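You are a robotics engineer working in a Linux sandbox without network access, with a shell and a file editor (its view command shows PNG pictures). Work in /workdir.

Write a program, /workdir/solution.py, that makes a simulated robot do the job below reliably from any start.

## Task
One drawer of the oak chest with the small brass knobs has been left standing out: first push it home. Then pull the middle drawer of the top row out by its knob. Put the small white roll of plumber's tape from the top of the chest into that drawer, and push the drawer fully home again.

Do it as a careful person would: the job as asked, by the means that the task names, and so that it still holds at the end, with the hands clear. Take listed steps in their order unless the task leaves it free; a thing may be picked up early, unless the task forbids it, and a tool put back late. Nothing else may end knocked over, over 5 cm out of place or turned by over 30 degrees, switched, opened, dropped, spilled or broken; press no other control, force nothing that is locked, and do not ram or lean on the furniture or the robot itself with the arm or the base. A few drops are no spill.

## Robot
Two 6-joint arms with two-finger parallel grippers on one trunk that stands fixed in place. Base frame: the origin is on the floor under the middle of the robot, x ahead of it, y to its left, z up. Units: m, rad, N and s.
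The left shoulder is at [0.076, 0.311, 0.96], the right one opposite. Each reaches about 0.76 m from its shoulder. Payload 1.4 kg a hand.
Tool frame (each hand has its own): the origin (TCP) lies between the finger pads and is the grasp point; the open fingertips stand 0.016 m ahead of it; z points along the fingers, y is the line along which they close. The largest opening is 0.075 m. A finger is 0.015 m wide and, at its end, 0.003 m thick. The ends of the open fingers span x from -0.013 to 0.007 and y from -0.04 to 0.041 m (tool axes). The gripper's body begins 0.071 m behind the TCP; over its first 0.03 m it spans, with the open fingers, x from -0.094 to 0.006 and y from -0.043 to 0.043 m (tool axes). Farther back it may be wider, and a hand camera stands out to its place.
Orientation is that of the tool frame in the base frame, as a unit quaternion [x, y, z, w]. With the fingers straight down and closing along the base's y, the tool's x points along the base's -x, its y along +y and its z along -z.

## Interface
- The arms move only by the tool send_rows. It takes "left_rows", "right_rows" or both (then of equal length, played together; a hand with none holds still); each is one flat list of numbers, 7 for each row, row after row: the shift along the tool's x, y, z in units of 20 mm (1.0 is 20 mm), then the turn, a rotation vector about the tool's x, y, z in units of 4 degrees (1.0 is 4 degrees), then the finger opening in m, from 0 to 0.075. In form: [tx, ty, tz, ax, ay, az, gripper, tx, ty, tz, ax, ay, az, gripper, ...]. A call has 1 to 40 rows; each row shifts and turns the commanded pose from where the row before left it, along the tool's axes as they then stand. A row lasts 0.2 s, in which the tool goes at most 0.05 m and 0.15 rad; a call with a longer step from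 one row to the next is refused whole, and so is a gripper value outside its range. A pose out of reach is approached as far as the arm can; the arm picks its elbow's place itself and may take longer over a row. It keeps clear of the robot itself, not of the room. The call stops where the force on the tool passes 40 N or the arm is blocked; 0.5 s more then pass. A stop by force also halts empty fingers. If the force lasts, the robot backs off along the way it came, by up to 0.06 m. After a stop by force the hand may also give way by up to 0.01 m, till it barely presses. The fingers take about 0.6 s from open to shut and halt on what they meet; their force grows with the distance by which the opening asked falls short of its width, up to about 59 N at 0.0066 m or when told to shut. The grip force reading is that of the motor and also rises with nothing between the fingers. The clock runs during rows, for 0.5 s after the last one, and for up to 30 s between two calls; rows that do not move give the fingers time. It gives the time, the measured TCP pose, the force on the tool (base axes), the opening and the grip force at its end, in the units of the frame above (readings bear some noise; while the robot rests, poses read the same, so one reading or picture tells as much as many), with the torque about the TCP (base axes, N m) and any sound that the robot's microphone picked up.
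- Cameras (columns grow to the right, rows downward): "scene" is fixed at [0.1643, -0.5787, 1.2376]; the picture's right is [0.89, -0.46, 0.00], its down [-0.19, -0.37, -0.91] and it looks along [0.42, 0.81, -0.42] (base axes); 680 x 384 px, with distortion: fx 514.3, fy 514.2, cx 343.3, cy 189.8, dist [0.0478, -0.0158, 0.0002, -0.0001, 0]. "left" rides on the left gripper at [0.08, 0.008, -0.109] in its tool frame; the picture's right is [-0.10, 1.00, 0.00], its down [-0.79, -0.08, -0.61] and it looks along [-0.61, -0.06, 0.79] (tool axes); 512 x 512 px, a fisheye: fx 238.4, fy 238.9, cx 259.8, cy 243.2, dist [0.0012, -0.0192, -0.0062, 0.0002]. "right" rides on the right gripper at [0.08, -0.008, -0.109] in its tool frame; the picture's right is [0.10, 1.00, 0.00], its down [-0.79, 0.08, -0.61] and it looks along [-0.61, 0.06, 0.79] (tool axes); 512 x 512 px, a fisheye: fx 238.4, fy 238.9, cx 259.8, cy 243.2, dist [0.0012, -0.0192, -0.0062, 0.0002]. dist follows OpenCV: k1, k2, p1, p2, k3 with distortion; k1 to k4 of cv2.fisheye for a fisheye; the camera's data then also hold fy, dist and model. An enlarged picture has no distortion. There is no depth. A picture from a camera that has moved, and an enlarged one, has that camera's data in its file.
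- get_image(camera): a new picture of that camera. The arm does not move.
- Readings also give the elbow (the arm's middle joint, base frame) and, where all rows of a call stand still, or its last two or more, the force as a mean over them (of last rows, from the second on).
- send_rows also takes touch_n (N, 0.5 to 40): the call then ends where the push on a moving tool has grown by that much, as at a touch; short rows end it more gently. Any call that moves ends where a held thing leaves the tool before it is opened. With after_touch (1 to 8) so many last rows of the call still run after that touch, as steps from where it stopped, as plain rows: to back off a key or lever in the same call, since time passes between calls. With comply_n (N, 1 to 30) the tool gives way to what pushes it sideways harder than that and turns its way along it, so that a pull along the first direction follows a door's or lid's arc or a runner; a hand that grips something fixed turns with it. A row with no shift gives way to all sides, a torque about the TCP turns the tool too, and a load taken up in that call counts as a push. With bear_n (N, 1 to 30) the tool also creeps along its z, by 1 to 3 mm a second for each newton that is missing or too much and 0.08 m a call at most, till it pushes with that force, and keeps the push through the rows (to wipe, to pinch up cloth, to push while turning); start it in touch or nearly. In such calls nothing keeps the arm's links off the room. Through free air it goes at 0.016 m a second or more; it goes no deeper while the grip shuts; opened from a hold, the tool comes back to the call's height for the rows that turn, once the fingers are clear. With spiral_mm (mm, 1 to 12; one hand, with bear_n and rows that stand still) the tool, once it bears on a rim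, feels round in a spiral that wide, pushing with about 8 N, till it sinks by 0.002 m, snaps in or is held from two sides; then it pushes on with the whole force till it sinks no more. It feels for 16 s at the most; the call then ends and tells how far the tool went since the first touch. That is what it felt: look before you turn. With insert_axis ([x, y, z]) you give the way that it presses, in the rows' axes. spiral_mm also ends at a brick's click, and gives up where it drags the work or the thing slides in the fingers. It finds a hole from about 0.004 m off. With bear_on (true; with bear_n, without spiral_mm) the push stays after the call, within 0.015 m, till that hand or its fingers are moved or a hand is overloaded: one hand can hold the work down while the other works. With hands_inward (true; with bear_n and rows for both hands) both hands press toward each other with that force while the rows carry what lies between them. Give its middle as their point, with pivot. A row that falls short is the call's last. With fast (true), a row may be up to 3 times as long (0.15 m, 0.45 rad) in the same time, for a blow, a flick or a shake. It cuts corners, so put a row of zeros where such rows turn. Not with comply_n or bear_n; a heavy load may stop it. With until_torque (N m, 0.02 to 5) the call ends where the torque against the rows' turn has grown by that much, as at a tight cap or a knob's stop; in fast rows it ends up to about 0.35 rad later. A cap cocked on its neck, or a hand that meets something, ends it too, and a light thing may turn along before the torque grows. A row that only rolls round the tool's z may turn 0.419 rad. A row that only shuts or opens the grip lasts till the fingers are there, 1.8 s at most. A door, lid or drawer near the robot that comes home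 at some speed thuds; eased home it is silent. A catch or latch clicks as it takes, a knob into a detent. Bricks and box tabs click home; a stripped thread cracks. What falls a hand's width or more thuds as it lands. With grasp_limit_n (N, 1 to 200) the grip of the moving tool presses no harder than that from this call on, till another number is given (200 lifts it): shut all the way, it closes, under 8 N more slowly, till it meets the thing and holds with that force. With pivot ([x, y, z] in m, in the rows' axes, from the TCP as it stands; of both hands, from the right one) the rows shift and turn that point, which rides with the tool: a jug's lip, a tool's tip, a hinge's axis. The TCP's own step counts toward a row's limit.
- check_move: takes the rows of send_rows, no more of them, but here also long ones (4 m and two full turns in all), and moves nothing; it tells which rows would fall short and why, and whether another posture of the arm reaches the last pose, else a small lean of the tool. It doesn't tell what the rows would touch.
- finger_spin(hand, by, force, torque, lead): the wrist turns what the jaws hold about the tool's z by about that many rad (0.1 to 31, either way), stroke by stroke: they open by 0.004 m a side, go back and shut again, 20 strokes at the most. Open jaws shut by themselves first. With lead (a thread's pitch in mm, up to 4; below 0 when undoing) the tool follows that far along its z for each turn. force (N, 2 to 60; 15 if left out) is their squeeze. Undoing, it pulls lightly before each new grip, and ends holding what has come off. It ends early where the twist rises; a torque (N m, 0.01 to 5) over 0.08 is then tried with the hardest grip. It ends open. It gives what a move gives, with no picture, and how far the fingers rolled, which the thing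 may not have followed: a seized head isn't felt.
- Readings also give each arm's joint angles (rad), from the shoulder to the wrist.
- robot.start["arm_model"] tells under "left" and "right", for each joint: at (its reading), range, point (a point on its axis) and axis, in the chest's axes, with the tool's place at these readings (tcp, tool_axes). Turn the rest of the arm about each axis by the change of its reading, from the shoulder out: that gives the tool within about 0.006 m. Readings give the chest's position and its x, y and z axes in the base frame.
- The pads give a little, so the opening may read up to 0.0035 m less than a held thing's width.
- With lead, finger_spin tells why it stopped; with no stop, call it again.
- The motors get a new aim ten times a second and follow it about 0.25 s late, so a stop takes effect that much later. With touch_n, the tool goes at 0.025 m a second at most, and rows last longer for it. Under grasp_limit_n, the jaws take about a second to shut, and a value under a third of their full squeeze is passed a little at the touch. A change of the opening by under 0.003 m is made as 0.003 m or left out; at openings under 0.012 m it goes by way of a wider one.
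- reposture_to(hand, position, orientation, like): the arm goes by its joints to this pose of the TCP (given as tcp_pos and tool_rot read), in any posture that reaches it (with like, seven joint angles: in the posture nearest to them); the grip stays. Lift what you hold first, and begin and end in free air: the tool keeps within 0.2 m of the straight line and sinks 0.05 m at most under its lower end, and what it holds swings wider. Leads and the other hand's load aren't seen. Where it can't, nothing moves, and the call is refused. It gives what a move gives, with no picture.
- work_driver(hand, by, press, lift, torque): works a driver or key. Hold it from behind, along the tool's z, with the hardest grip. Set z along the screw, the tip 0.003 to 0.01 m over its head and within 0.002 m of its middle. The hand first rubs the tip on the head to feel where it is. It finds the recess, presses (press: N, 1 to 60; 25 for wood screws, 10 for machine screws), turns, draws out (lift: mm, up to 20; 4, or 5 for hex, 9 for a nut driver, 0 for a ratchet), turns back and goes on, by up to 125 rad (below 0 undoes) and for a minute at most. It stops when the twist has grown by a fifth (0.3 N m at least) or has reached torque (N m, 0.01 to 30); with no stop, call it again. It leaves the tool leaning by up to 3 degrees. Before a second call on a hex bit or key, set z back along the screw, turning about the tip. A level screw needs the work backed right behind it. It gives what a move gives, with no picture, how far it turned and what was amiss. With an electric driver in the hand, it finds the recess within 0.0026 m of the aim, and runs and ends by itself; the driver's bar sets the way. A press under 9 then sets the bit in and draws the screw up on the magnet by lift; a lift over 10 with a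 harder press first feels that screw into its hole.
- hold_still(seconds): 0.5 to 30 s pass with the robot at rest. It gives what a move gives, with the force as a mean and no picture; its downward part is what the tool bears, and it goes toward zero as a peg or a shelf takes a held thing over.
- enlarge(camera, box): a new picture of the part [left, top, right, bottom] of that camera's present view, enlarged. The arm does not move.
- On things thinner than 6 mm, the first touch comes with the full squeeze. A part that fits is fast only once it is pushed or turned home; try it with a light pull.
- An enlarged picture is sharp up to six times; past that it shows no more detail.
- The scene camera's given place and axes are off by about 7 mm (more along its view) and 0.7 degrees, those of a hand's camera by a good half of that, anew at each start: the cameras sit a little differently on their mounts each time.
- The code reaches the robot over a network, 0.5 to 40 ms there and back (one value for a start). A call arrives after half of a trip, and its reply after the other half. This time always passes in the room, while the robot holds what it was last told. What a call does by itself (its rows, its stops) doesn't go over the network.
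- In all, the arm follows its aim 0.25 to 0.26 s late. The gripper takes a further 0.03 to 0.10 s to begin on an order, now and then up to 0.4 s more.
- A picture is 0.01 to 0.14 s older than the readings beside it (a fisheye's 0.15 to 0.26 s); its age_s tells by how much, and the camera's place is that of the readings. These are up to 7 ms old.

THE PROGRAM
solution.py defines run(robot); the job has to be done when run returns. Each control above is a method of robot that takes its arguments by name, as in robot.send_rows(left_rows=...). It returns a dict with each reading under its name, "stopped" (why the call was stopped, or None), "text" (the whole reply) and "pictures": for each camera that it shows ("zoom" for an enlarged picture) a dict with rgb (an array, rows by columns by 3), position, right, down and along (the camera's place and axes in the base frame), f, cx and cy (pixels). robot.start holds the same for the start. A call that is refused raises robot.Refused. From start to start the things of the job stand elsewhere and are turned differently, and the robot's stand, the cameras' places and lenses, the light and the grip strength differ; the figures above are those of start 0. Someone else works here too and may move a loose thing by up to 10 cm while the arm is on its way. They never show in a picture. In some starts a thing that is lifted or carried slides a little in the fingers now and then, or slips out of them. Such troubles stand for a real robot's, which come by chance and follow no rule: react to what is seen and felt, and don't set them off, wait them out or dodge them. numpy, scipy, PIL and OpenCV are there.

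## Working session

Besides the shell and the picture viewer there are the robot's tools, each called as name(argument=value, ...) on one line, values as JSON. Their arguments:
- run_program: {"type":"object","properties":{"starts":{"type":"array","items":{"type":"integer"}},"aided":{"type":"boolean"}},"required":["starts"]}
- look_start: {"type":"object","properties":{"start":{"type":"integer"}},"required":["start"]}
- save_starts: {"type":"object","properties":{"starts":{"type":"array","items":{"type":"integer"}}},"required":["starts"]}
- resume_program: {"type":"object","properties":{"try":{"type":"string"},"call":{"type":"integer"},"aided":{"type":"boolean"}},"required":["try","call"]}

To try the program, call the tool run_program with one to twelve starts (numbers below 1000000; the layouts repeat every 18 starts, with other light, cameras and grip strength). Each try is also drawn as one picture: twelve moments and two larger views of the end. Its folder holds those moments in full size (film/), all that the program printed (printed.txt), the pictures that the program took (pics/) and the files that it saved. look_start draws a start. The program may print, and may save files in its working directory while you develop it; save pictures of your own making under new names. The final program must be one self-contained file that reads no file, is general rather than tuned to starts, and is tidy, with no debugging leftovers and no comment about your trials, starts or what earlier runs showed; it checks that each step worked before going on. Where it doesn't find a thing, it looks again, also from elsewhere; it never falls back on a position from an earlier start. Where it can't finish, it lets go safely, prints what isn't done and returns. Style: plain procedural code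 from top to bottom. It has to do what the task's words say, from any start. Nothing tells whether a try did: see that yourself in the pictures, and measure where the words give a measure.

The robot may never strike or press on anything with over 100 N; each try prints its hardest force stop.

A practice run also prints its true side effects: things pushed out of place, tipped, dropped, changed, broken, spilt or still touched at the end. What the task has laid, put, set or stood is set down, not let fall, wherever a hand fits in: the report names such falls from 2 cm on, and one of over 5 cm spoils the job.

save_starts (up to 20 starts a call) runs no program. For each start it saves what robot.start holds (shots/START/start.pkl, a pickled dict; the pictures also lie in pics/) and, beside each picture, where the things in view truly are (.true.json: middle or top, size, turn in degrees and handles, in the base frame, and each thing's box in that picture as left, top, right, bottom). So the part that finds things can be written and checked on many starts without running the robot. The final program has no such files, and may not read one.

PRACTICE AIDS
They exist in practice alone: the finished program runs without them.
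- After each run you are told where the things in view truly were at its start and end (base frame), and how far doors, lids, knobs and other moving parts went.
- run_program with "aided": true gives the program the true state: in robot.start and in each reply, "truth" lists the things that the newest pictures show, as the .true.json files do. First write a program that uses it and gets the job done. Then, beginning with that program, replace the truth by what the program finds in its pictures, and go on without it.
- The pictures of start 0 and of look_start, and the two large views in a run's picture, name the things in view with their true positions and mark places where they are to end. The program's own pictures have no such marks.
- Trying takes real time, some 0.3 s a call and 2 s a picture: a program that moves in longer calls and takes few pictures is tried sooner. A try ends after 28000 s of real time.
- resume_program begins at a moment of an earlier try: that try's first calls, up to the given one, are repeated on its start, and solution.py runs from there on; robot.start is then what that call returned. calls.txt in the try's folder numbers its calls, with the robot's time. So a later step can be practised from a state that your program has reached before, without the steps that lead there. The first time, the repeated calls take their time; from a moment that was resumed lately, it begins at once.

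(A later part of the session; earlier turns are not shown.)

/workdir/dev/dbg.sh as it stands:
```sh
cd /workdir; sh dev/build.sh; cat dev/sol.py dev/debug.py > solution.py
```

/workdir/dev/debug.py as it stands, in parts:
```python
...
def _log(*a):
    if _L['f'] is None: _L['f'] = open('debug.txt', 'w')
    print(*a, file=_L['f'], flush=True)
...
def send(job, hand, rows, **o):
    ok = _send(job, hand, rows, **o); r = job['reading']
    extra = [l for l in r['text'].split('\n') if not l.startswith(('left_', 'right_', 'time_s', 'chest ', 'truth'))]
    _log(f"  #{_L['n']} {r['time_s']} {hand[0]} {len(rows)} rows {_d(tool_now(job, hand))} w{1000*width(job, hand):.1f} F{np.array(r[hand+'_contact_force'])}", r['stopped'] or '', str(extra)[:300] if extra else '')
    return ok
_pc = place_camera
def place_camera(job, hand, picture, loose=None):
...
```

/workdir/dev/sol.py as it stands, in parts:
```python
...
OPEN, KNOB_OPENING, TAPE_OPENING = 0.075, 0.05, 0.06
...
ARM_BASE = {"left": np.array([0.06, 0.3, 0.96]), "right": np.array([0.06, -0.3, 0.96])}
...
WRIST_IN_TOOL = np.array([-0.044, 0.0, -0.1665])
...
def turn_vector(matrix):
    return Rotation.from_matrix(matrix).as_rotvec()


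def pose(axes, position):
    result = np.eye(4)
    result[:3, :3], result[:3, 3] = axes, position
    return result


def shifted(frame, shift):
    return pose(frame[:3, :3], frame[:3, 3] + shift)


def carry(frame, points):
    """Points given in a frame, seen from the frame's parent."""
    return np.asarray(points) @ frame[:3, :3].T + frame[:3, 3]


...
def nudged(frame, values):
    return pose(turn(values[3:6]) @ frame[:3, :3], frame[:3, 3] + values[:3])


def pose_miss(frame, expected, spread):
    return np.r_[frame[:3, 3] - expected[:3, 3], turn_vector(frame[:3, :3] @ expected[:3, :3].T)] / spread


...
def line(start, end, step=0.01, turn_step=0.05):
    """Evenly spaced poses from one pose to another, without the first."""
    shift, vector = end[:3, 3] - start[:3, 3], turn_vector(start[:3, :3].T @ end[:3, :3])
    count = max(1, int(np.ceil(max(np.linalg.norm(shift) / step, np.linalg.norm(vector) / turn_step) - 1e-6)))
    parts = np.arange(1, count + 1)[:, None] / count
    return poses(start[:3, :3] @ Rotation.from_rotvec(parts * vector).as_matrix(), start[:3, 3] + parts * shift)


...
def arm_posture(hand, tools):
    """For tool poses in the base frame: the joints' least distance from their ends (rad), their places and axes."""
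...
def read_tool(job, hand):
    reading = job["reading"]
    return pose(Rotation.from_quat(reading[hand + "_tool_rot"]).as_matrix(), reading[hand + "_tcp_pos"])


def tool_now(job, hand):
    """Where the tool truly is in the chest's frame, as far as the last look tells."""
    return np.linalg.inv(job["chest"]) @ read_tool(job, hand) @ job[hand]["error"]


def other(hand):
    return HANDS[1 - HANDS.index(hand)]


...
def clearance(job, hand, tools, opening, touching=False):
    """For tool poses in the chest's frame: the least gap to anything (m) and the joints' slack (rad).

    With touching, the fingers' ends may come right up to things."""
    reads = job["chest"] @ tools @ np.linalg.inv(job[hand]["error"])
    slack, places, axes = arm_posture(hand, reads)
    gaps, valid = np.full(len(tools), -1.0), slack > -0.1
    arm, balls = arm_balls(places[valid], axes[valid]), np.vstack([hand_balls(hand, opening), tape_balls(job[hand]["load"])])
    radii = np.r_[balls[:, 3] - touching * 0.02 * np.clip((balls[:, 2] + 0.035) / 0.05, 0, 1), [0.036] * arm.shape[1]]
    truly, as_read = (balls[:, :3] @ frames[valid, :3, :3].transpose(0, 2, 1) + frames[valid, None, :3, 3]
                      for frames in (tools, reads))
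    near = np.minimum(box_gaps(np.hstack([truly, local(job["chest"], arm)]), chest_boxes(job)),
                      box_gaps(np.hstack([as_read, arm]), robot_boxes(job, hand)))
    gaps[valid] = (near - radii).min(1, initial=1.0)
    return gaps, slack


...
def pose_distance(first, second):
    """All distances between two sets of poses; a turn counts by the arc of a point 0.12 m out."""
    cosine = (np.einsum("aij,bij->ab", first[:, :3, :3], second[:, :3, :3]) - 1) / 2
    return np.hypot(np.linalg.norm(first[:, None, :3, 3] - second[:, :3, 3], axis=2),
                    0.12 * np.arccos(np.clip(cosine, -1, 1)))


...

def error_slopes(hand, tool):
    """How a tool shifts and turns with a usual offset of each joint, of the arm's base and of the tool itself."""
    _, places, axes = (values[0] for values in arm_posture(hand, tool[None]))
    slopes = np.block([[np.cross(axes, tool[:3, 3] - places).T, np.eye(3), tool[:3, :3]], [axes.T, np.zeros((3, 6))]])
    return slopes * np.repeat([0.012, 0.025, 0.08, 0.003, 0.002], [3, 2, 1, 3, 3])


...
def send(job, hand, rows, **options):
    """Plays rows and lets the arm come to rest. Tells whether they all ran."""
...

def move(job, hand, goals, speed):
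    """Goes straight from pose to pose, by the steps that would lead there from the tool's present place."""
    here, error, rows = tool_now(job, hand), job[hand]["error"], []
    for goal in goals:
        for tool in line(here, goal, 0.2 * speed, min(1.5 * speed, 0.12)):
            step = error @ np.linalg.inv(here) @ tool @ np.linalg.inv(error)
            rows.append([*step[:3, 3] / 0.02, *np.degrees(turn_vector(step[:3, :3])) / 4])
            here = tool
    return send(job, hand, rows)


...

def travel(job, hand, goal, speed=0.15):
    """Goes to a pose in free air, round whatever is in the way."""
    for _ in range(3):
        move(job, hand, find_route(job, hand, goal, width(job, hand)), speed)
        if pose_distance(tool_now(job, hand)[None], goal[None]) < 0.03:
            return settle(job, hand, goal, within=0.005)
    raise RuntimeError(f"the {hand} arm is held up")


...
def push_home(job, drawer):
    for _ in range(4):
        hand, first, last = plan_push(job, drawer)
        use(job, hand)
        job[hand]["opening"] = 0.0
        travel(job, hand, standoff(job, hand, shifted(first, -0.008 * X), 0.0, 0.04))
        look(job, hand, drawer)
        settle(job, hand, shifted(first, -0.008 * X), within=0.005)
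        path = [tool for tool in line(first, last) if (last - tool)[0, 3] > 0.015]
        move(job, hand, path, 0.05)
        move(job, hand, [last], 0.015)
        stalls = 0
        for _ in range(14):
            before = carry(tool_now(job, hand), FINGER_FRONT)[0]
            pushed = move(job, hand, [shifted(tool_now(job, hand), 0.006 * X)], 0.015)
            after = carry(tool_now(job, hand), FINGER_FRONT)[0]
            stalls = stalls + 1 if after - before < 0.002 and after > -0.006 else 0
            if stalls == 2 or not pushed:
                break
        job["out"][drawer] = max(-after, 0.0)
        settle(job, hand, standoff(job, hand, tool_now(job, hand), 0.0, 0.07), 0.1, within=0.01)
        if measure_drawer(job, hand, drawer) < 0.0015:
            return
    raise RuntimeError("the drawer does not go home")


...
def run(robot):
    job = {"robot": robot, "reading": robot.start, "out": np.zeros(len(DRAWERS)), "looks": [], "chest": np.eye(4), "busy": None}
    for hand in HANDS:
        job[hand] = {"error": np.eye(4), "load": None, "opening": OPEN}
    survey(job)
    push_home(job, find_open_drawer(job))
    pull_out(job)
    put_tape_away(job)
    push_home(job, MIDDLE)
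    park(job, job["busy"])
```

```bash
cd /workdir && cat dev/probe.py dev/t17.py dev/mk.py dev/t16.py; cat solution.py | head -60; ls runs/010*; cat runs/010*/printed.txt | cut -c1-200 | head -80
```

```text
import pickle, time
def run(robot):
    r=robot.start; log=[]; rng=np.random.default_rng(1); h='right'; job=dict(reading=r)
    cmd=read_tool(job,h)
    r=robot.reposture_to(hand=h,position=list(r[h+'_tcp_pos']),orientation=list(r[h+'_tool_rot'])); print(r['text']); log.append((cmd,r,0))
    def go(T,speed):
        nonlocal cmd
        rows=[]
        for t in line(cmd,T,0.2*speed,min(1.5*speed,0.12)):
            s=np.linalg.inv(cmd)@t; cmd=t; rows+=[*s[:3,3]/0.02,*np.degrees(turn_vector(s[:3,:3]))/4,0.075]
        r=robot.send_rows(right_rows=[float(x) for x in rows]+[0,0,0,0,0,0,0.075]*2); log.append((cmd,r,speed))
    for he,ti,p in ((0,30,[0.38,-0.2,0.95]),(0,50,[0.66,-0.2,0.97]),(0,60,[0.45,-0.2,0.85]),(90,35,[0.48,-0.1,0.93])):
        T=pose(attitudes([he],ti)[0],p); go(T,0.15)
        for d,sp in ((0.04*Z,0.05),(0*Z,0.05),(0*Z,0.05),(-0.003*Z,0.05),(-0.006*Z,0.05),(-0.03*Z,0.02),(-0.03*Z,0.02),(-0.06*X,0.05),(0*X,0.05),(0.05*Y,0.05),(-0.03*Y,0.15),(0*X,0.02)): go(shifted(T,d),sp)
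        for v in (0.15*X,-0.15*X,0.15*Z,-0.15*Z,-0.15*Y,0*Y): go(nudged(T,np.r_[0,0,0,v]),0.03)
        if p[0]>0.6: go(shifted(T,-0.2*X),0.15)
    pickle.dump(log,open('log.pkl','wb'))
from sol import *
import pickle,kin0,sys
from lib0 import load
np.set_printoptions(precision=0,suppress=True,linewidth=200,formatter={'float':lambda x:'%4.0f'%x})
out=[]
for f in sys.argv[1:]:
    L=pickle.load(open(f+'/log.pkl','rb')); m=kin0.arm_model(load(int(f.split('start')[1]))[0],'right'); pq=None; o=[]
    for cmd,r,sp in L:
        q=np.array(r['right_joint angles'])[kin0.JOINTS]; qm,_=kin0.ik(m,kin0.tool(r,'right'),q); qc,_=kin0.ik(m,cmd,q)
        if pq is not None: o.append(f'{sp:.2f} mv{1000*np.clip(q-pq,-.999,.999)} lag{1000*(qc-qm)}')
        pq=q
    out.append(o)
for l in zip(*out): print(' | '.join(l))
from sol import *
from lib0 import load
from t1 import chest_true
def mk(s,parked=True):
    d,t=load(s); C=chest_true(t); r=dict(d)
    if parked:
        for h in HANDS:
            side=np.sign(ARM_BASE[h][1]); T=poses(attitudes([30*side],15),ARM_BASE[h]+[0.22,0.17*side,0.07])[0]
            r[h+'_tcp_pos']=T[:3,3]; r[h+'_tool_rot']=Rotation.from_matrix(T[:3,:3]).as_quat()
    tape=local(C,t['thread tape']['centre']); tape[2]=TOP_Z
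    return dict(chest=C,reading=r,out=np.zeros(18),busy='left',left=dict(error=np.eye(4),load=None,opening=OPEN),right=dict(error=np.eye(4),load=None,opening=OPEN)),tape
from mk import *
import time,sys
np.set_printoptions(precision=3,suppress=True,linewidth=250)
def desc(T):
    z=T[:3,2]; return 'h%.0f t%.0f yz%.0f'%(np.degrees(np.arctan2(-T[0,1],T[1,1])),np.degrees(np.arccos(-z[2])),np.degrees(np.arcsin(T[2,1])))
def cl(job,h,T,o,t=True):
    g,s=clearance(job,h,T[None],o,t); return '(%.0f,%.2f)'%(1000*g[0],s[0])
for s in map(int,sys.argv[1:]) if sys.argv[1:] else range(18):
    job,tape=mk(s); job['out'][0]=0.12; t0=time.time()
    h,a,b=plan_push(job,0); o=f'{s:2d} push {h[0]} {desc(a)} {cl(job,h,a,0)}'; job['out'][0]=0; job['busy']=h
    for _ in range(2):
        h,g,far=plan_pull(job)
        if far-job['out'][1]>0.015: o+=f' | pull {h[0]} {desc(g)} {far:.3f} {cl(job,h,g,0.05)}'; job['out'][1]=far-0.003; job['busy']=h
    h,T=plan_grasp(job,tape)
    try:
        if h is None:
            h,T,sh=plan_drag(job,tape); o+=f' | drag {h[0]} {desc(T)} {cl(job,h,T,0)} {tape[:2]}+{sh[:2]}'; tape=tape+sh; job['busy']=h; h,T=plan_grasp(job,tape)
        o+=f' | grasp {h[0]} {desc(T)} {cl(job,h,T,OPEN)}'; job['busy']=h
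        R,m=plan_release(job,h,held(T,tape)); o+=f' | rel {desc(R)} {cl(job,h,R,0.06,False)} {m:.2f}'
    except Exception as e: o+=' !! '+str(e)
    h,a,b=plan_push(job,1); o+=f' | push {h[0]} {desc(a)} {cl(job,h,a,0)}'
    print(o,'%.0fs'%(time.time()-t0),flush=True)
"""Shut the open drawer of the oak chest, then put the roll of tape away in the middle top drawer.

The hands' cameras place each hand against the grid of drawer labels. Every reach is chosen among
many hand poses by how well a model of the arm clears a model of the chest and of the robot.
"""
import itertools

import cv2
import numpy as np
from scipy.ndimage import map_coordinates
from scipy.sparse.csgraph import dijkstra
from scipy.spatial.transform import Rotation

X, Y, Z = np.eye(3)
HANDS = ("left", "right")
OPEN, KNOB_OPENING, TAPE_OPENING = 0.075, 0.05, 0.06
TAPE_GRIP = 25
HOVER = 0.035

# The chest's frame: the origin is on the floor under the face of the middle column of drawers,
# x runs into the chest, y to the left as seen from the front, z up.
COLUMN_PITCH, ROW_PITCH = 0.217, 0.11
DRAWERS = [(row, column) for row in range(6) for column in (1, 0, -1)]
MIDDLE = DRAWERS.index((0, 0))
DRAWER_AT = np.array([[0.0, column * COLUMN_PITCH, -row * ROW_PITCH] for row, column in DRAWERS])
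LABEL_Z, LABEL_HALF = 0.806, (0.0425, 0.011)
KNOB, KNOB_WIDTH = np.array([-0.024, 0.0, 0.768]), 0.024
TRAVEL, WIDE_OPEN = 0.2, 0.19
FLOOR_Z, TOP_Z = 0.736, 0.86
TOP_FRONT, TOP_BACK, TOP_HALF_WIDTH = 0.007, 0.295, 0.337
TAPE_RADIUS, HOLE_RADIUS, TAPE_HEIGHT = 0.026, 0.019, 0.013

# Boxes, each as its lowest and highest corner.
FURNITURE = np.array([
    [[0.014, -0.33, 0.0], [0.3, 0.33, 0.725]],                          # the case under the top row
    [[0.014, 0.1, 0.725], [0.3, 0.33, 0.842]],                          # and beside the middle drawer
    [[0.014, -0.33, 0.725], [0.3, -0.1, 0.842]],
    [[-0.03, -0.33, 0.0], [0.014, 0.33, 0.6]],                          # the lower drawers' knobs
    [[TOP_FRONT, -TOP_HALF_WIDTH, 0.835], [0.3, TOP_HALF_WIDTH, TOP_Z]],
    [[TOP_BACK, -2.0, 0.0], [1.0, 2.0, 0.9]],                           # the bench behind it
    [[0.31, -0.45, 0.9], [0.4, 2.0, 1.03]]])                            # and its back board
DRAWER_FRONT = np.array([
    [[0.0, -0.105, 0.725], [0.016, 0.105, 0.832]],
    [[-0.03, -0.012, 0.756], [0.0, 0.012, 0.78]]])                      # the knob
DRAWER_BODY = np.array([
    [[0.014, 0.094, 0.73], [0.26, 0.1, 0.818]],
    [[0.014, -0.1, 0.73], [0.26, -0.094, 0.818]],
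    [[0.014, -0.1, 0.73], [0.02, 0.1, 0.818]],
    [[0.02, -0.1, 0.73], [0.06, 0.1, 0.767]]])                          # fittings that the front hides
STAND = np.array([                                                      # the robot's own, in its base frame
    [[-0.1, -0.43, 0.8], [0.168, 0.43, 0.865]],
    [[-0.07, -0.07, 0.0], [0.07, 0.07, 0.8]],
    [[-0.065, -0.025, 0.86], [-0.015, 0.025, 1.9]]])

ARM_BASE = {"left": np.array([0.06, 0.3, 0.96]), "right": np.array([0.06, -0.3, 0.96])}
SHOULDER_OFFSET, UPPER_ARM, FOREARM, FOREARM_BEND, WRIST_LINK = 0.02, 0.264, 0.2523, 0.24, 0.0736
WRIST_IN_TOOL = np.array([-0.044, 0.0, -0.1665])
FINGERTIP = np.array([0.0, 0.0, 0.016])
FINGER_CORNER = np.array([0.007, 0.0, 0.016])                           # the lowest point of a tilted hand
FINGER_FRONT = np.array([-0.006, 0.0, 0.016])                          # and its foremost
runs/010_start0:
calls.txt
film
film.png
log.pkl
pics
printed.txt
solution.py

runs/010_start13:
calls.txt
film
film.png
log.pkl
pics
printed.txt
solution.py
time_s: 0.8
left_tcp_pos: [0.2545, 0.4697, 1.0272]
left_tool_rot: [-0.001, 1.0, 0.007, 0.0]
left_contact_force: [0.4, -0.8, 0.3]
left_wrist_torque: [-0.01, 0.0, 0.01]
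left_gripper_width: 0.0749
left_gripper_force: 0.1
left_joint angles: [-0.613, 0.086, 0.0, 1.55, 1.499, 1.581, -0.611]
left_elbow: [0.0949, 0.3241, 1.2229]
right_tcp_pos: [0.2562, -0.0958, 1.029]
right_tool_rot: [-0.003, 1.0, -0.002, 0.003]
right_contact_force: [0.2, -0.2, 0.1]
right_wrist_torque: [0.0, -0.02, -0.04]
right_gripper_width: 0.0749
right_gripper_force: 0.0
right_joint angles: [0.709, 0.183, 0.0, 1.429, 1.529, 1.576, 0.703]
right_elbow: [0.1119, -0.2562, 1.2201]
chest position: [0.0, -0.0001, 0.9599]
chest axes: [[1.0, 0.0, 0.0], [0.0, 1.0, 0.0], [0.0, 0.0, 1.0]]
time_s: 0.8
left_tcp_pos: [0.2607, 0.4628, 1.0284]
left_tool_rot: [-0.002, 1.0, 0.005, 0.001]
left_contact_force: [0.3, -0.1, 0.0]
left_wrist_torque: [0.03, -0.01, -0.02]
left_gripper_width: 0.075
left_gripper_force: 0.1
left_joint angles: [-0.583, 0.093, 0.0, 1.536, 1.508, 1.578, -0.579]
left_elbow: [0.0971, 0.3239, 1.2229]
right_tcp_pos: [0.2583, -0.0895, 1.029]
right_tool_rot: [-0.002, 1.0, 0.001, 0.003]
right_contact_force: [-0.2, -0.3, 0.7]
right_wrist_torque: [-0.03, 0.01, 0.0]
right_gripper_width: 0.075
right_gripper_force: 0.0
right_joint angles: [0.717, 0.201, 0.0, 1.408, 1.527, 1.573, 0.714]
right_elbow: [0.1149, -0.2521, 1.2191]
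chest position: [-0.0, 0.0, 0.96]
chest axes: [[1.0, 0.0, 0.0], [0.0, 1.0, 0.0], [0.0, 0.0, 1.0]]
```

```bash
cd /workdir/dev && cat kin0.py; python t17.py ../runs/010_start0 ../runs/010_start13 | head -90
```

```text
import numpy as np, pickle
from scipy.spatial.transform import Rotation as Rot
JOINTS=[0,1,3,4,5,6]
def rotm(v):
    import cv2
    return cv2.Rodrigues(np.asarray(v,float))[0]
def rotv(m): return Rot.from_matrix(m).as_rotvec()
def pose(R,p):
    T=np.eye(4);T[:3,:3]=R;T[:3,3]=p;return T
def arm_model(start,hand):
    m=start['arm_model'][hand]; o=np.array(start['chest position']); A=np.array(start['chest axes']).T
    ax=np.array(m['axis'])[JOINTS]@A.T
    return dict(at=np.array(m['at'])[JOINTS],range=np.array(m['range'])[JOINTS],point=np.array(m['point'])[JOINTS]@A.T+o,axis=ax/np.linalg.norm(ax,axis=1)[:,None],
      tool=pose(A@Rot.from_matrix(np.array(m['tool_axes']).T).as_matrix(),A@np.array(m['tcp'])+o))
def fk(m,q):
    R=np.eye(3);t=np.zeros(3);P=[];A=[]
    for p,a,d in zip(m['point'],m['axis'],q-m['at']):
        P.append(R@p+t);A.append(R@a)
        r=rotm(a*d); t=t+R@(p-r@p); R=R@r
    return pose(R,t)@m['tool'],np.array(P),np.array(A)
def ik(m,T,q=None):
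    if q is None:
        d=T[:3,3]-m['point'][0]; s=m['axis'][0,2]
        q=np.array([s*np.arctan2(d[1],d[0]),0.6,1.4,0.5,1.57,0.])
    for _ in range(60):
        F,P,A=fk(m,q)
        e=np.r_[T[:3,3]-F[:3,3],0.3*rotv(T[:3,:3]@F[:3,:3].T)]
        if np.linalg.norm(e)<2e-4: break
        J=np.vstack([np.cross(A,F[:3,3]-P).T,0.3*A.T])
        dq=np.linalg.solve(J.T@J+1e-4*np.eye(6),J.T@e)
        q=np.clip(q+dq*min(1,0.4/np.abs(dq).max()),m['range'][:,0],m['range'][:,1])
    return q,np.linalg.norm(e)
DOWN=np.diag([-1.,1,-1])
def att(head,tilt,roll=0):
    h,t,r=np.radians([head,tilt,roll])
    return rotm([0,0,h])@rotm([0,-t,0])@DOWN@rotm([0,0,r])
def tool(r,h): return pose(Rot.from_quat(r[h+'_tool_rot']).as_matrix(),r[h+'_tcp_pos'])
def rows(A,B,grip,step=0.03,turn=0.1):
    dp=B[:3,3]-A[:3,3]; dr=rotv(A[:3,:3].T@B[:3,:3])
    n=int(max(1,np.ceil(max(np.linalg.norm(dp)/step,np.linalg.norm(dr)/turn))))
    out=[]
    for i in range(n):
        R=A[:3,:3]@rotm(dr*i/n)
        out+=[*(R.T@dp/n/0.02),*(np.degrees(dr)/n/4),grip]
    return [float(x) for x in out]
0.15 mv[-365 -209  589 -868  161 -399] lag[   6  -17    7    1    7    2] | 0.15 mv[-364 -241  611 -855  171 -402] lag[  -4   -4    5  -10   -0   -7]
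0.05 mv[   2  -18 -131  151    0    0] lag[   3  -14   -8   11    5    3] | 0.05 mv[   0  -12 -125  141   -2   -1] lag[  -3   -3  -18   12    1   -6]
0.05 mv[   1    2  127 -140    0    0] lag[   2    1    8   -6    7    3] | 0.05 mv[  -2    0  125 -145    2   -2] lag[  -2    9    7   -7   -1   -5]
0.05 mv[   0    0    0    0    0    0] lag[   2    1    8   -6    7    3] | 0.05 mv[   0    0    0    0    0    0] lag[  -2    9    7   -7   -1   -5]
0.05 mv[   0    0   12  -12    0    0] lag[   2    1    8   -9    8    3] | 0.05 mv[   0    3    9  -12    0    0] lag[  -2    7    7   -5   -1   -5]
0.05 mv[   0    2    4  -11    0    0] lag[   2    2   13  -11    6    1] | 0.05 mv[   0    2   11  -12    0    0] lag[  -1    8    7   -5   -1   -5]
0.02 mv[   0   19   82  -97    0    0] lag[   2    6    9  -11    6    0] | 0.02 mv[  -2   21   80 -101   -2   -2] lag[   1   11    2   -4    1   -2]
0.02 mv[   0    0    0    0    0    0] lag[   2    6    9  -11    6    0] | 0.02 mv[   0    0    0    0    0    0] lag[   1   11    2   -4    1   -2]
0.05 mv[  82 -227   82  153   38   71] lag[   7  -10    8    8   11    9] | 0.05 mv[  82 -229   84  162   33   72] lag[   3   -2   -1   11    7    4]
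0.05 mv[ -75  199 -164  -30  -26  -61] lag[  -6    7   -8  -12   -8  -10] | 0.05 mv[ -80  201 -164  -38  -30  -68] lag[  -1   11  -14   -3   -1   -4]
0.05 mv[ 143   80  -75    9   56  124] lag[   2   12  -20   11    8    4] | 0.05 mv[ 143   85  -89   17   60  125] lag[   6   10  -12    9    8    4]
0.15 mv[-237  -97  101  -30 -100 -208] lag[ -12  -14    4   -2  -13  -15] | 0.15 mv[-248 -103   97  -24 -110 -220] lag[   4  -10   15  -11    0   -1]
0.02 mv[  86   21  -26    4   30   70] lag[   5    2   -7    6    9    5] | 0.02 mv[ 100   20   -8    0   40   84] lag[   3    9  -14    3    7    4]
0.03 mv[ -75  -23   33  -44 -154    7] lag[  -3  -13   12  -10   -3   -1] | 0.03 mv[ -75  -20   31  -53 -155    4] lag[  -4   -9    2    0   -2    1]
0.03 mv[ 153   73  -86  102  314   -3] lag[   2    4   -5    6    6    7] | 0.03 mv[ 153   74  -87  109  317    3] lag[   2    7   -8    4    3    3]
0.03 mv[ -94  -52   58  -72 -228 -143] lag[  -4   -7    2   -4  -10   -7] | 0.03 mv[ -92  -44   49  -68 -230 -148] lag[  -5  -12    7   -8   -6   -5]
0.03 mv[  38   17  -24   49  148  298] lag[   2    3   -7    5    8    1] | 0.03 mv[  35   11  -25   45  148  298] lag[   3    5   -5    7    6    3]
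0.03 mv[  11 -113  160 -206   -9 -152] lag[   2  -11    9   -9   -1   -5] | 0.03 mv[  10 -116  162 -204   -9 -152] lag[   2   -8   10  -11   -4   -4]
0.03 mv[ -23   92 -138  167  -52    2] lag[  -7    7   -8    7  -11   -3] | 0.03 mv[ -24   96 -136  167  -57    0] lag[  -2    7   -9    6   -4    1]
0.15 mv[-155  803 -999 -157  -26 -175] lag[  -4   13   -8    5   -7   -7] | 0.15 mv[-147  796 -999 -162  -18 -167] lag[  -8   18  -14    5   -9  -10]
0.05 mv[   1   30 -211  180    0    0] lag[  -5    9   -4    4   -8   -7] | 0.05 mv[  -5   40 -237  192   -3   -2] lag[  -4    5   13   -7   -6   -9]
0.05 mv[  -1   -7  194 -164    0    0] lag[  -3  -12   13  -15   -4   -7] | 0.05 mv[   0   -1  208 -169    0    0] lag[  -4  -20   16  -18   -6   -8]
0.05 mv[   0    0    0    0    0    0] lag[  -3  -12   13  -14   -4   -7] | 0.05 mv[   0    0    0    0    0    0] lag[  -4  -20   16  -18   -6   -8]
0.05 mv[   0   -2   24  -16    0    0] lag[  -4   -9   -2   -8   -6   -7] | 0.05 mv[   0   -2    9  -11    0    0] lag[  -3  -20   16  -16   -3   -8]
0.05 mv[   0    0    7  -12    0    0] lag[  -4  -11    6  -11   -7   -9] | 0.05 mv[   0    0   15  -14    0    0] lag[  -4  -19   13  -14   -4   -8]
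0.02 mv[   0   -2   84  -87    0    0] lag[  -3   -2    5  -12   -5   -6] | 0.02 mv[   0    0   93  -96    0    0] lag[  -5  -14   10  -13   -7   -9]
0.02 mv[   0    0    0    0    0    0] lag[  -3   -2    5  -12   -5   -6] | 0.02 mv[   0    0    0    0    0    0] lag[  -5  -14   10  -13   -7   -9]
0.05 mv[  19 -254  309  -42   10    6] lag[   4  -18   16  -15    1    6] | 0.05 mv[  19 -272  326  -52    9    5] lag[   3  -13   -0   -3    5    4]
0.05 mv[ -18  233 -409  141   -8   -6] lag[  -6   11   -1   -2   -8   -6] | 0.05 mv[ -21  237 -410  141  -11  -10] lag[  -2   14  -13   11   -5   -3]
0.05 mv[  82   79 -131   65   54   48] lag[   6    7   -2    7    8    8] | 0.05 mv[  87   75 -138   74   59   51] lag[   5   13  -10    8    7    8]
0.15 mv[-141  -85  177  -82  -98  -86] lag[  -4   -7   -2   -4  -10   -7] | 0.15 mv[-148  -66  150  -74 -103  -89] lag[  -0  -21   19  -13   -6   -3]
0.02 mv[  51    5  -34    9   30   24] lag[   3   15  -13    9    5    6] | 0.02 mv[  54    1  -22    7   34   27] lag[   5    4   -4    4    5    7]
0.03 mv[ -33   -2   35  -30 -116   86] lag[  -4   -8    4   -7   -6    9] | 0.03 mv[ -31   -1   38  -31 -114   86] lag[  -4  -18    6   -7   -8    8]
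0.03 mv[  73   35  -90   66  241 -159] lag[   3    9   -4    3    6   -6] | 0.03 mv[  73   22  -82   63  241 -161] lag[   2   11   -8    5    4   -4]
0.03 mv[ -59   -9   49  -33 -248  -28] lag[  -6  -20   13  -11   -8   -7] | 0.03 mv[ -61  -12   59  -46 -251  -29] lag[  -5  -15   -2    1   -6   -3]
0.03 mv[  48    2  -44   42  257  224] lag[   1   17  -21   18    5    5] | 0.03 mv[  50   16  -73   67  262  228] lag[   2   12   -9    8    1    3]
0.03 mv[ -14 -110  326 -359  -98 -128] lag[  -6  -18    4   -4  -10   -7] | 0.03 mv[ -15 -121  345 -372 -107 -129] lag[  -3  -13   -4   -1   -2   -6]
0.03 mv[  -8   82 -267  303  -22    4] lag[  -4   16  -24   21   -8    8] | 0.03 mv[  -7   95 -291  319  -21   11] lag[  -5    5   -1    5   -6    1]
0.15 mv[ 117 -742  999 -258   78   90] lag[   2  -13    3    8    7    1] | 0.15 mv[ 124 -749  999 -262   87   85] lag[  -4  -16    9   -6   -0   -1]
0.15 mv[  29  224  470 -880   56  -24] lag[  11   -2    7    8   16   -1] | 0.15 mv[  28  218  475 -879   60  -19] lag[   4    2    2    2    5   -7]
0.05 mv[   7 -145  -33  196    7    0] lag[   5   -8  -16   19   10    0] | 0.05 mv[   0 -141  -40  197    0    0] lag[   3   -9  -11    5    2   -8]
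0.05 mv[   2  139   38 -190    2    2] lag[   1    2    2    2    4   -3] | 0.05 mv[   1  134   40 -190    1    0] lag[   3    7    5  -10    3   -8]
0.05 mv[   0    0    0    0    0    0] lag[   1    2    2    2    4   -3] | 0.05 mv[   0    0    0    0    0    0] lag[   3    7    5  -10    3   -8]
0.05 mv[   0   14    2  -16    0    0] lag[   0    2    4   -2    4   -3] | 0.05 mv[   0   16    1  -16    0    0] lag[   3    5    5   -9    5   -6]
0.05 mv[   0   11    0  -11    0    0] lag[   1    5    5   -4    4   -2] | 0.05 mv[   0   14    2  -17    0    0] lag[   2    3    6   -6    4   -6]
0.02 mv[   0  106   19 -125    1    0] lag[   2    6    1   -2    5   -2] | 0.02 mv[   2  106   16 -119    2    0] lag[   2    5    6  -10    4   -7]
0.02 mv[   0    0    0    0    0    0] lag[   2    6    1   -2    5   -2] | 0.02 mv[   0    0    0    0    0    0] lag[   2    5    6  -10    4   -7]
0.05 mv[  89 -293  194  111   74   43] lag[   3  -13    1   24    7    6] | 0.05 mv[  94 -291  195  112   79   45] lag[  -1  -14    6   11    2   -2]
0.05 mv[ -85  155 -201   28  -67  -42] lag[  -2    9  -13   13   -2   -3] | 0.05 mv[ -89  162 -202   17  -70  -43] lag[  -5    0   -9   15   -6  -10]
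0.05 mv[ 155   62  -99   72  124   84] lag[  -4    4  -10   17    3    2] | 0.05 mv[ 147   54 -101   80  117   78] lag[   3    3   -1    3    7    1]
0.15 mv[-253  -72  131  -86 -204 -134] lag[  -7   -4   -5   -3  -11   -9] | 0.15 mv[-248  -61  125  -90 -204 -132] lag[  -6  -16    8   -5   -8  -10]
0.02 mv[  92   21  -34    4   70   40] lag[   4   -1  -11   23    9    6] | 0.02 mv[  91    5  -28   14   71   42] lag[   7    3   -5    8    8    3]
0.03 mv[ -49    0   13  -21 -106   94] lag[  -8   -8    8   -6   -8    6] | 0.03 mv[ -51    0   27  -42 -111   87] lag[  -4   -4    0    3   -4    9]
0.03 mv[ 110   16  -46   70  233 -171] lag[   0    7  -10    7    5   -9] | 0.03 mv[ 107   21  -55   71  232 -171] lag[   8    4   -8   10   13   -5]
0.03 mv[-113   -6   42  -68 -291  -22] lag[  -7  -20    3    5  -10   -5] | 0.03 mv[-109  -10   46  -64 -290  -23] lag[  -3  -17    1    7   -4   -2]
0.03 mv[ 110   11  -57   94  339  218] lag[   1   -4   -8   25    5    8] | 0.03 mv[ 112    5  -63  113  349  230] lag[   4    6   -4    3    4    1]
0.03 mv[ -25   61  137 -388 -110 -142] lag[ -11    1    6   -6  -16  -12] | 0.03 mv[ -26   73  141 -408 -115 -151] lag[  -5    0    9  -10  -12   -9]
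0.03 mv[ -22  -70  -87  318  -49   27] lag[  -8  -14  -14   22  -10    3] | 0.03 mv[ -23  -69  -90  321  -51   29] lag[  -5  -16  -10   17   -6    1]
0.15 mv[ -42  372 -999  999 -880 -999] lag[   1   17  -27   23  -11  -10] | 0.15 mv[ -38  366 -999  999 -879 -999] lag[   1   16  -20   21   -8  -13]
0.05 mv[  -2    5 -169  161    0   -2] lag[   1   18  -28   24  -10  -10] | 0.05 mv[  -2    5 -160  162   -2   -7] lag[   3   20  -32   24   -6   -7]
0.05 mv[   2    0  145 -145    0    0] lag[   1   10   -2    5  -11   -9] | 0.05 mv[   2    0  137 -145    0    1] lag[   1   12   -0    5   -6   -8]
0.05 mv[   0    0    0    0    0    0] lag[   1   10   -2    5  -11   -9] | 0.05 mv[   0    0    0    0    0    0] lag[   1   12   -0    5   -6   -8]
0.05 mv[   0    0   14   -9    0    0] lag[   1   11   -6    5  -10  -10] | 0.05 mv[   0    2   13  -10    0    0] lag[   1   13   -2    6   -6   -8]
0.05 mv[   0    0    5   -9    0    0] lag[   1   11    1    1  -11   -9] | 0.05 mv[   0    0   10  -11    0    0] lag[   2   11    3   -0   -5   -6]
0.02 mv[   0   12   80  -96    0    0] lag[   1   11   -2    8  -11   -9] | 0.02 mv[  -2    9   77  -89    0    0] lag[   2   13    1    2   -6   -7]
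0.02 mv[   0    0    0    0    0    0] lag[   1   11   -2    8  -11   -9] | 0.02 mv[   0    0    0    0    0    0] lag[   2   13    1    2   -6   -7]
0.05 mv[  51 -225  262  -45   -2   51] lag[  -2  -17    1   12   -0   -5] | 0.05 mv[  49 -229  270  -47    0   49] lag[   2  -11   -3    6    5    1]
0.05 mv[ -42  203 -331  138    2  -46] lag[  -9   18  -28   24  -12  -14] | 0.05 mv[ -44  215 -343  142    0  -47] lag[  -4   15  -24   19   -6   -8]
0.05 mv[  90   76 -128   -2    9  102] lag[   4    9   -9    4    6    3] | 0.05 mv[  98   66 -109  -13   14  108] lag[   3   14  -18    6    7    1]
0.15 mv[-160  -68  126   49  -23 -180] lag[  -4  -12    8   10  -11  -13] | 0.15 mv[-164  -63  124   44  -25 -185] lag[  -2  -12   -4   21   -9  -10]
0.02 mv[  63    2  -18  -25    0   68] lag[  -2   10  -13    7    3   -6] | 0.02 mv[  61    0  -24  -16    0   68] lag[   2   10  -14    2    5   -1]
0.03 mv[ -46  -16   96 -104 -136   -9] lag[  -7  -12   -3    8  -11  -14] | 0.03 mv[ -43   -8   87  -96 -138   -8] lag[  -6  -15   -1    4  -11  -14]
0.03 mv[  98   65 -206  192  286   35] lag[  -1   14  -19   20    2   -5] | 0.03 mv[  97   57 -197  184  287   29] lag[   1   14  -18   16    5    5]
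0.03 mv[ -51   24  -15   57 -160 -206] lag[  -9   13  -17   16  -14  -10] | 0.03 mv[ -49   21  -14   50 -161 -193] lag[  -7   18  -24   24   -8  -10]
0.03 mv[   6 -113  223 -282   45  354] lag[  -1  -14   -0    5    9   -1] | 0.03 mv[   4 -103  209 -270   51  347] lag[   1  -21    9   -3    8    4]
0.03 mv[  10  -72  121 -100   19 -164] lag[  -1  -16    4    1   -0  -10] | 0.03 mv[   9  -75  130 -100   14 -164] lag[   2  -16    1   -0    3   -9]
0.03 mv[ -12  107 -212  227  -42   -7] lag[  -7   14  -17   13   -9   -8] | 0.03 mv[  -7  107 -215  222  -39   -4] lag[  -8   13  -16   16  -10   -7]
```

```bash
cd /workdir && python - <<'EOF'
import re
p='src/f_move.py'; s=open(p).read()
s=s.replace('''def error_slopes(hand, tool):
    """How a tool shifts and turns with a usual offset of each joint, of the arm's base and of the tool itself."""
    _, places, axes = (values[0] for values in arm_posture(hand, tool[None]))
    slopes = np.block([[np.cross(axes, tool[:3, 3] - places).T, np.eye(3), tool[:3, :3]], [axes.T, np.zeros((3, 6))]])
''','''def joint_slopes(hand, tool):
    """How a tool shifts and turns with each joint."""
    _, places, axes = (values[0] for values in arm_posture(hand, tool[None]))
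    return np.vstack([np.cross(axes, tool[:3, 3] - places).T, axes.T])


def error_slopes(hand, tool):
    """How a tool shifts and turns with a usual offset of each joint, of the arm's base and of the tool itself."""
    slopes = np.hstack([joint_slopes(hand, tool), np.eye(6, 3), np.eye(6, 3) @ tool[:3, :3]])
''')
a=s.index('def move('); b=s.index('def travel(')
s=s[:a]+'''def add_lead(job, hand, tool, change):
    """Adds a small change of the tool's pose to the joints' lead, as far as their friction holds them."""
    reach = np.linalg.norm((carry(tool, WRIST_IN_TOOL) - ARM_BASE[hand])[:2])
    most = FRICTION_LAG + reach * FRICTION_LAG_BY_REACH
    turns = np.linalg.lstsq(joint_slopes(hand, tool), change, rcond=1e-3)[0]
    job[hand]["lead"] = np.clip(job[hand]["lead"] + turns, -most, most)
    return nudged(tool, joint_slopes(hand, tool) @ job[hand]["lead"])


def move(job, hand, goals, speed):
    """Goes straight from pose to pose. Each joint's aim leads it by as much as its friction holds it back."""
    here, rows = read_tool(job, hand), []
    aim = add_lead(job, hand, here, np.zeros(6))
    for goal in goals:
        for tool in line(here, as_read(job, hand, goal), 0.2 * speed, min(1.5 * speed, 0.11)):
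            for next_aim in line(aim, add_lead(job, hand, tool, pose_miss(tool, here, 0.1)), 0.04, 0.14):
                step = np.linalg.inv(aim) @ next_aim
                rows.append([*step[:3, 3] / 0.02, *np.degrees(turn_vector(step[:3, :3])) / 4])
                aim = next_aim
            here = tool
    done = send(job, hand, rows)
    add_lead(job, hand, here, pose_miss(here, read_tool(job, hand), 1))
    return done


def miss(job, hand, goal):
    return pose_distance(tool_now(job, hand)[None], goal[None]).item()


def settle(job, hand, goal, speed=0.05, within=0.002):
    """Goes straight to a pose and makes up for what the soft joints leave undone, unless something is in the way."""
    for _ in range(4):
        before = tool_now(job, hand)
        if miss(job, hand, goal) < within or not move(job, hand, [goal], speed):
            break
        if miss(job, hand, goal) > max(0.006, 4 * miss(job, hand, before)):
            break


'''+s[b:]
s=s.replace("if pose_distance(tool_now(job, hand)[None], goal[None]) < 0.03:","if miss(job, hand, goal) < 0.03:")
open(p,'w').write(s)
p='src/e_plan.py'; s=open(p).read()
s=s.replace('''def other(hand):''','''def as_read(job, hand, tools):
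    """The readings that go with these true poses of the tool."""
    return job["chest"] @ tools @ np.linalg.inv(job[hand]["error"])


def other(hand):''')
s=s.replace('''reads = job["chest"] @ tools @ np.linalg.inv(job[hand]["error"])
''','''reads = as_read(job, hand, tools)
''')
s=s.replace('''    truly, as_read = (balls[:, :3] @ frames[valid, :3, :3].transpose(0, 2, 1) + frames[valid, None, :3, 3]
                      for frames in (tools, reads))''','''    by_chest, by_base = (balls[:, :3] @ frames[valid, :3, :3].transpose(0, 2, 1) + frames[valid, None, :3, 3]
                         for frames in (tools, reads))''').replace("np.hstack([truly,","np.hstack([by_chest,").replace("np.hstack([as_read, arm])","np.hstack([by_base, arm])")
open(p,'w').write(s)
p='src/a_head.py'; s=open(p).read()
s=s.replace('''FINGERTIP =''','''FRICTION_LAG = np.array([0.0035, 0.003, 0.0075, 0.006, 0.0055, 0.005])   # rad, for each joint
FRICTION_LAG_BY_REACH = np.array([0, 0.018, 0, 0, 0, 0])
FINGERTIP =''',1)
open(p,'w').write(s)
p='src/h_tape.py'; s=open(p).read()
s=s.replace('''"load": None, "opening": OPEN}''','''"lead": np.zeros(6), "load": None, "opening": OPEN}''')
open(p,'w').write(s)
p='src/g_drawers.py'; s=open(p).read()
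s=s.replace("move(job, hand, [last], 0.015)","move(job, hand, [shifted(last, -0.006 * X)], 0.015)").replace("0.006 * X)], 0.015)\n            after","0.006 * X)], 0.005)\n            after")
open(p,'w').write(s)
p='dev/debug.py'; s=open(p).read()
s=s.replace("'chest ', 'truth'))]","'chest ', 'truth')) and 'joints allow' not in l]")
s=s.replace("_pc = place_camera","""_mv = move
def move(job, hand, goals, speed):
    ok = _mv(job, hand, goals, speed)
    if len(goals): _log('        miss', pose_miss(tool_now(job, hand), goals[-1], np.repeat([1e-3, 0.01745], 3)), 'slack %.2f' % arm_posture(hand, read_tool(job, hand)[None])[0][0])
    return ok
_pc = place_camera""")
open(p,'w').write(s)
EOF
sed -i 's/load=None,opening=OPEN/load=None,lead=np.zeros(6),opening=OPEN/g' dev/mk.py; sh dev/dbg.sh; python -m pyflakes dev/sol.py 2>&1 | head
```

```text
python3.13: No module named pyflakes
```

run_program(starts=[13,1,11,3], aided=true)

```text
start 13: the program ran to its end; ended at 188 s after 116 calls; force stops 0; side effects: none; picture: runs/011_start13/film.png
truly, at the start (base frame, m): elbows drawer middle [0.589, 0.167, 0.765], slid to 0.12 (shut 0.0, open 0.2); couplings drawer middle [0.709, -0.05, 0.765], slid to 0.0 (shut 0.0, open 0.2); thread tape middle [0.753, -0.128, 0.866], turned -7.0 degrees
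truly, at the end (base frame, m): elbows drawer middle [0.709, 0.167, 0.765], slid to -0.0 (shut 0.0, open 0.2); couplings drawer middle [0.709, -0.05, 0.765], slid to -0.0 (shut 0.0, open 0.2); thread tape middle [0.735, -0.073, 0.742], turned 49.0 degrees
truly, parts that move: elbows drawer slides from 0 (shut) to 200 (open) mm: 120 at the start, -0 to 120 on the way, -0 at the end; couplings drawer slides from 0 (shut) to 200 (open) mm: 0 at the start, 0 to 186.6 on the way, -0 at the end; hinges drawer slides from 0 (shut) to 200 (open) mm: 0 at the start, 0 to 0 on the way, 0 at the end; knobs drawer slides from 0 (shut) to 200 (open) mm: 0 at the start, 0 to 0 on the way, 0 at the end; bobbers drawer slides from 0 (shut) to 200 (open) mm: 0 at the start, 0 to 0 on the way, 0 at the end; sinkers drawer slides from 0 (shut) to 200 (open) mm: 0 at the start, 0 to 0 on the way, 0 at the end; corks drawer slides from 0 (shut) to 200 (open) mm: 0 at the start, 0 to 0 on the way, 0 at the end; pipe caps drawer slides from 0 (shut) to 200 (open) mm: 0 at the start, 0 to 0 on the way, 0 at the end

start 1: the program crashed; ended at 58 s after 31 calls; force stops 0; side effects: oak chest couplings is still touched; picture: runs/011_start1/film.png
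truly, at the start (base frame, m): elbows drawer middle [0.439, 0.117, 0.765], slid to 0.12 (shut 0.0, open 0.2); couplings drawer middle [0.559, -0.1, 0.765], slid to 0.0 (shut 0.0, open 0.2); thread tape middle [0.558, 0.065, 0.866], turned 154.0 degrees; copper elbow middle [0.393, 0.072, 0.744], turned -84.0 degrees; copper elbow middle [0.395, 0.125, 0.744], turned -98.0 degrees; copper elbow middle [0.388, 0.181, 0.744], turned -83.0 degrees; copper elbow middle [0.467, 0.122, 0.744], turned -95.0 degrees; copper elbow middle [0.467, 0.181, 0.744], turned -105.0 degrees
truly, at the end (base frame, m): elbows drawer middle [0.559, 0.117, 0.765], slid to -0.0 (shut 0.0, open 0.2); couplings drawer middle [0.429, -0.1, 0.765], slid to 0.1298 (shut 0.0, open 0.2); thread tape middle [0.558, 0.065, 0.866], turned 154.0 degrees; couplings drawer compartment top [0.475, -0.1, 0.736], turned -90.0 degrees; copper coupling middle [0.369, -0.115, 0.751], turned -83.0 degrees; copper coupling middle [0.365, -0.083, 0.751], turned -98.0 degrees; copper coupling middle [0.367, -0.05, 0.751], turned -87.0 degrees; copper coupling middle [0.369, -0.021, 0.751], turned -102.0 degrees; copper elbow middle [0.515, 0.072, 0.744], turned -84.0 degrees; knobs drawer middle [0.559, -0.1, 0.655], slid to 0.0 (shut 0.0, open 0.2); copper elbow middle [0.516, 0.124, 0.744], turned -98.0 degrees; pipe caps drawer middle [0.559, -0.317, 0.765], slid to 0.0 (shut 0.0, open 0.2); sinkers drawer middle [0.559, -0.1, 0.545], slid to 0.0 (shut 0.0, open 0.2); brackets drawer middle [0.559, -0.317, 0.655], slid to 0.0 (shut 0.0, open 0.2); hinges drawer middle [0.559, 0.117, 0.655], slid to 0.0 (shut 0.0, open 0.2); copper elbow middle [0.588, 0.122, 0.744], turned -95.0 degrees
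truly, parts that move: elbows drawer slides from 0 (shut) to 200 (open) mm: 120 at the start, -0 to 120 on the way, -0 at the end; couplings drawer slides from 0 (shut) to 200 (open) mm: 0 at the start, 0 to 129.9 on the way, 129.8 at the end; hinges drawer slides from 0 (shut) to 200 (open) mm: 0 at the start, 0 to 0 on the way, 0 at the end; knobs drawer slides from 0 (shut) to 200 (open) mm: 0 at the start, 0 to 0 on the way, 0 at the end; bobbers drawer slides from 0 (shut) to 200 (open) mm: 0 at the start, 0 to 0 on the way, 0 at the end; sinkers drawer slides from 0 (shut) to 200 (open) mm: 0 at the start, 0 to 0 on the way, 0 at the end; pipe caps drawer slides from 0 (shut) to 200 (open) mm: 0 at the start, 0 to 0 on the way, 0 at the end; corks drawer slides from 0 (shut) to 200 (open) mm: 0 at the start, 0 to 0 on the way, 0 at the end
Traceback (most recent call last):
  File "solution.py", line 1197, in run
    _run(_Robot(robot))
    ~~~~^^^^^^^^^^^^^^^
  File "solution.py", line 1125, in run
    pull_out(job)
    ~~~~~~~~^^^^^
  File "solution.py", line 1170, in w
    r = f(*a, **k)
  File "solution.py", line 942, in pull_out
    measure_drawer(job, hand, MIDDLE)
    ~~~~~~~~~~~~~~^^^^^^^^^^^^^^^^^^^
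  File "solution.py", line 1170, in w
    r = f(*a, **k)
  File "solution.py", line 835, in measure_drawer
    for picture, camera in views(job, hand, label_middles(job["out"])[drawer], drawer):
                           ~~~~~^^^^^^^^^^^^^^^^^^^^^^^^^^^^^^^^^^^^^^^^^^^^^^^^^^^^^^
  File "solution.py", line 792, in views
    travel(job, hand, tools[free[cost[free].argmin()]])
    ~~~~~~^^^^^^^^^^^^^^^^^^^^^^^^^^^^^^^^^^^^^^^^^^^^^
  File "solution.py", line 1170, in w
    r = f(*a, **k)
  File "solution.py", line 750, in travel
    move(job, hand, find_route(job, hand, goal, width(job, hand)), speed)
                    ~~~~~~~~~~^^^^^^^^^^^^^^^^^^^^^^^^^^^^^^^^^^^
  File "solution.py", line 620, in find_route
    raise RuntimeError(f"the {hand} arm has no clear way")
RuntimeError: the right arm has no clear way

start 11: the program ran to its end; ended at 187 s after 111 calls; force stops 0; side effects: none; picture: runs/011_start11/film.png
truly, at the start (base frame, m): elbows drawer middle [0.639, 0.167, 0.765], slid to 0.12 (shut 0.0, open 0.2); couplings drawer middle [0.759, -0.05, 0.765], slid to 0.0 (shut 0.0, open 0.2); thread tape middle [0.745, 0.029, 0.866], turned 154.0 degrees; pipe caps drawer middle [0.759, -0.267, 0.765], slid to 0.0 (shut 0.0, open 0.2); copper elbow middle [0.593, 0.122, 0.744], turned -84.0 degrees; copper elbow middle [0.595, 0.174, 0.744], turned -98.0 degrees; brackets drawer middle [0.759, -0.267, 0.655], slid to 0.0 (shut 0.0, open 0.2)
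truly, at the end (base frame, m): elbows drawer middle [0.759, 0.167, 0.765], slid to -0.0 (shut 0.0, open 0.2); couplings drawer middle [0.759, -0.05, 0.765], slid to -0.0 (shut 0.0, open 0.2); thread tape middle [0.787, -0.069, 0.742], turned -139.0 degrees
truly, parts that move: elbows drawer slides from 0 (shut) to 200 (open) mm: 120 at the start, -0 to 120 on the way, -0 at the end; couplings drawer slides from 0 (shut) to 200 (open) mm: 0 at the start, 0 to 187.5 on the way, -0 at the end; pipe caps drawer slides from 0 (shut) to 200 (open) mm: 0 at the start, 0 to 0 on the way, 0 at the end; brackets drawer slides from 0 (shut) to 200 (open) mm: 0 at the start, 0 to 0 on the way, 0 at the end; hinges drawer slides from 0 (shut) to 200 (open) mm: 0 at the start, 0 to 0 on the way, 0 at the end; knobs drawer slides from 0 (shut) to 200 (open) mm: 0 at the start, 0 to 0 on the way, 0 at the end; bobbers drawer slides from 0 (shut) to 200 (open) mm: 0 at the start, 0 to 0 on the way, 0 at the end; sinkers drawer slides from 0 (shut) to 200 (open) mm: 0 at the start, 0 to 0 on the way, 0 at the end

start 3: the program ran to its end; ended at 142 s after 81 calls; force stops 0; side effects: none; picture: runs/011_start3/film.png
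truly, at the start (base frame, m): elbows drawer middle [0.676, 0.268, 0.765], slid to 0.12 (shut 0.0, open 0.2); couplings drawer middle [0.607, 0.029, 0.765], slid to 0.0 (shut 0.0, open 0.2); thread tape middle [0.608, -0.075, 0.866], turned 139.0 degrees; pipe caps drawer middle [0.454, -0.124, 0.765], slid to 0.0 (shut 0.0, open 0.2); brackets drawer middle [0.454, -0.124, 0.655], slid to 0.0 (shut 0.0, open 0.2); wax tin middle [0.697, -0.442, 0.915], turned 45.0 degrees; line drawer middle [0.454, -0.124, 0.545], slid to 0.0 (shut 0.0, open 0.2)
truly, at the end (base frame, m): elbows drawer middle [0.761, 0.183, 0.765], slid to -0.0 (shut 0.0, open 0.2); couplings drawer middle [0.607, 0.029, 0.765], slid to -0.0 (shut 0.0, open 0.2); thread tape middle [0.606, 0.002, 0.742], turned -137.0 degrees; pipe caps drawer middle [0.454, -0.124, 0.765], slid to 0.0 (shut 0.0, open 0.2)
truly, parts that move: elbows drawer slides from 0 (shut) to 200 (open) mm: 120 at the start, -0 to 120 on the way, -0 at the end; couplings drawer slides from 0 (shut) to 200 (open) mm: 0 at the start, 0 to 188.8 on the way, -0 at the end; pipe caps drawer slides from 0 (shut) to 200 (open) mm: 0 at the start, 0 to 0 on the way, 0 at the end; brackets drawer slides from 0 (shut) to 200 (open) mm: 0 at the start, 0 to 0 on the way, 0 at the end; line drawer slides from 0 (shut) to 200 (open) mm: 0 at the start, 0 to 0 on the way, 0 at the end; knobs drawer slides from 0 (shut) to 200 (open) mm: 0 at the start, 0 to 0 on the way, 0 at the end; hinges drawer slides from 0 (shut) to 200 (open) mm: 0 at the start, 0 to 0 on the way, 0 at the end; bobbers drawer slides from 0 (shut) to 200 (open) mm: 0 at the start, 0 to 0 on the way, 0 at the end
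```

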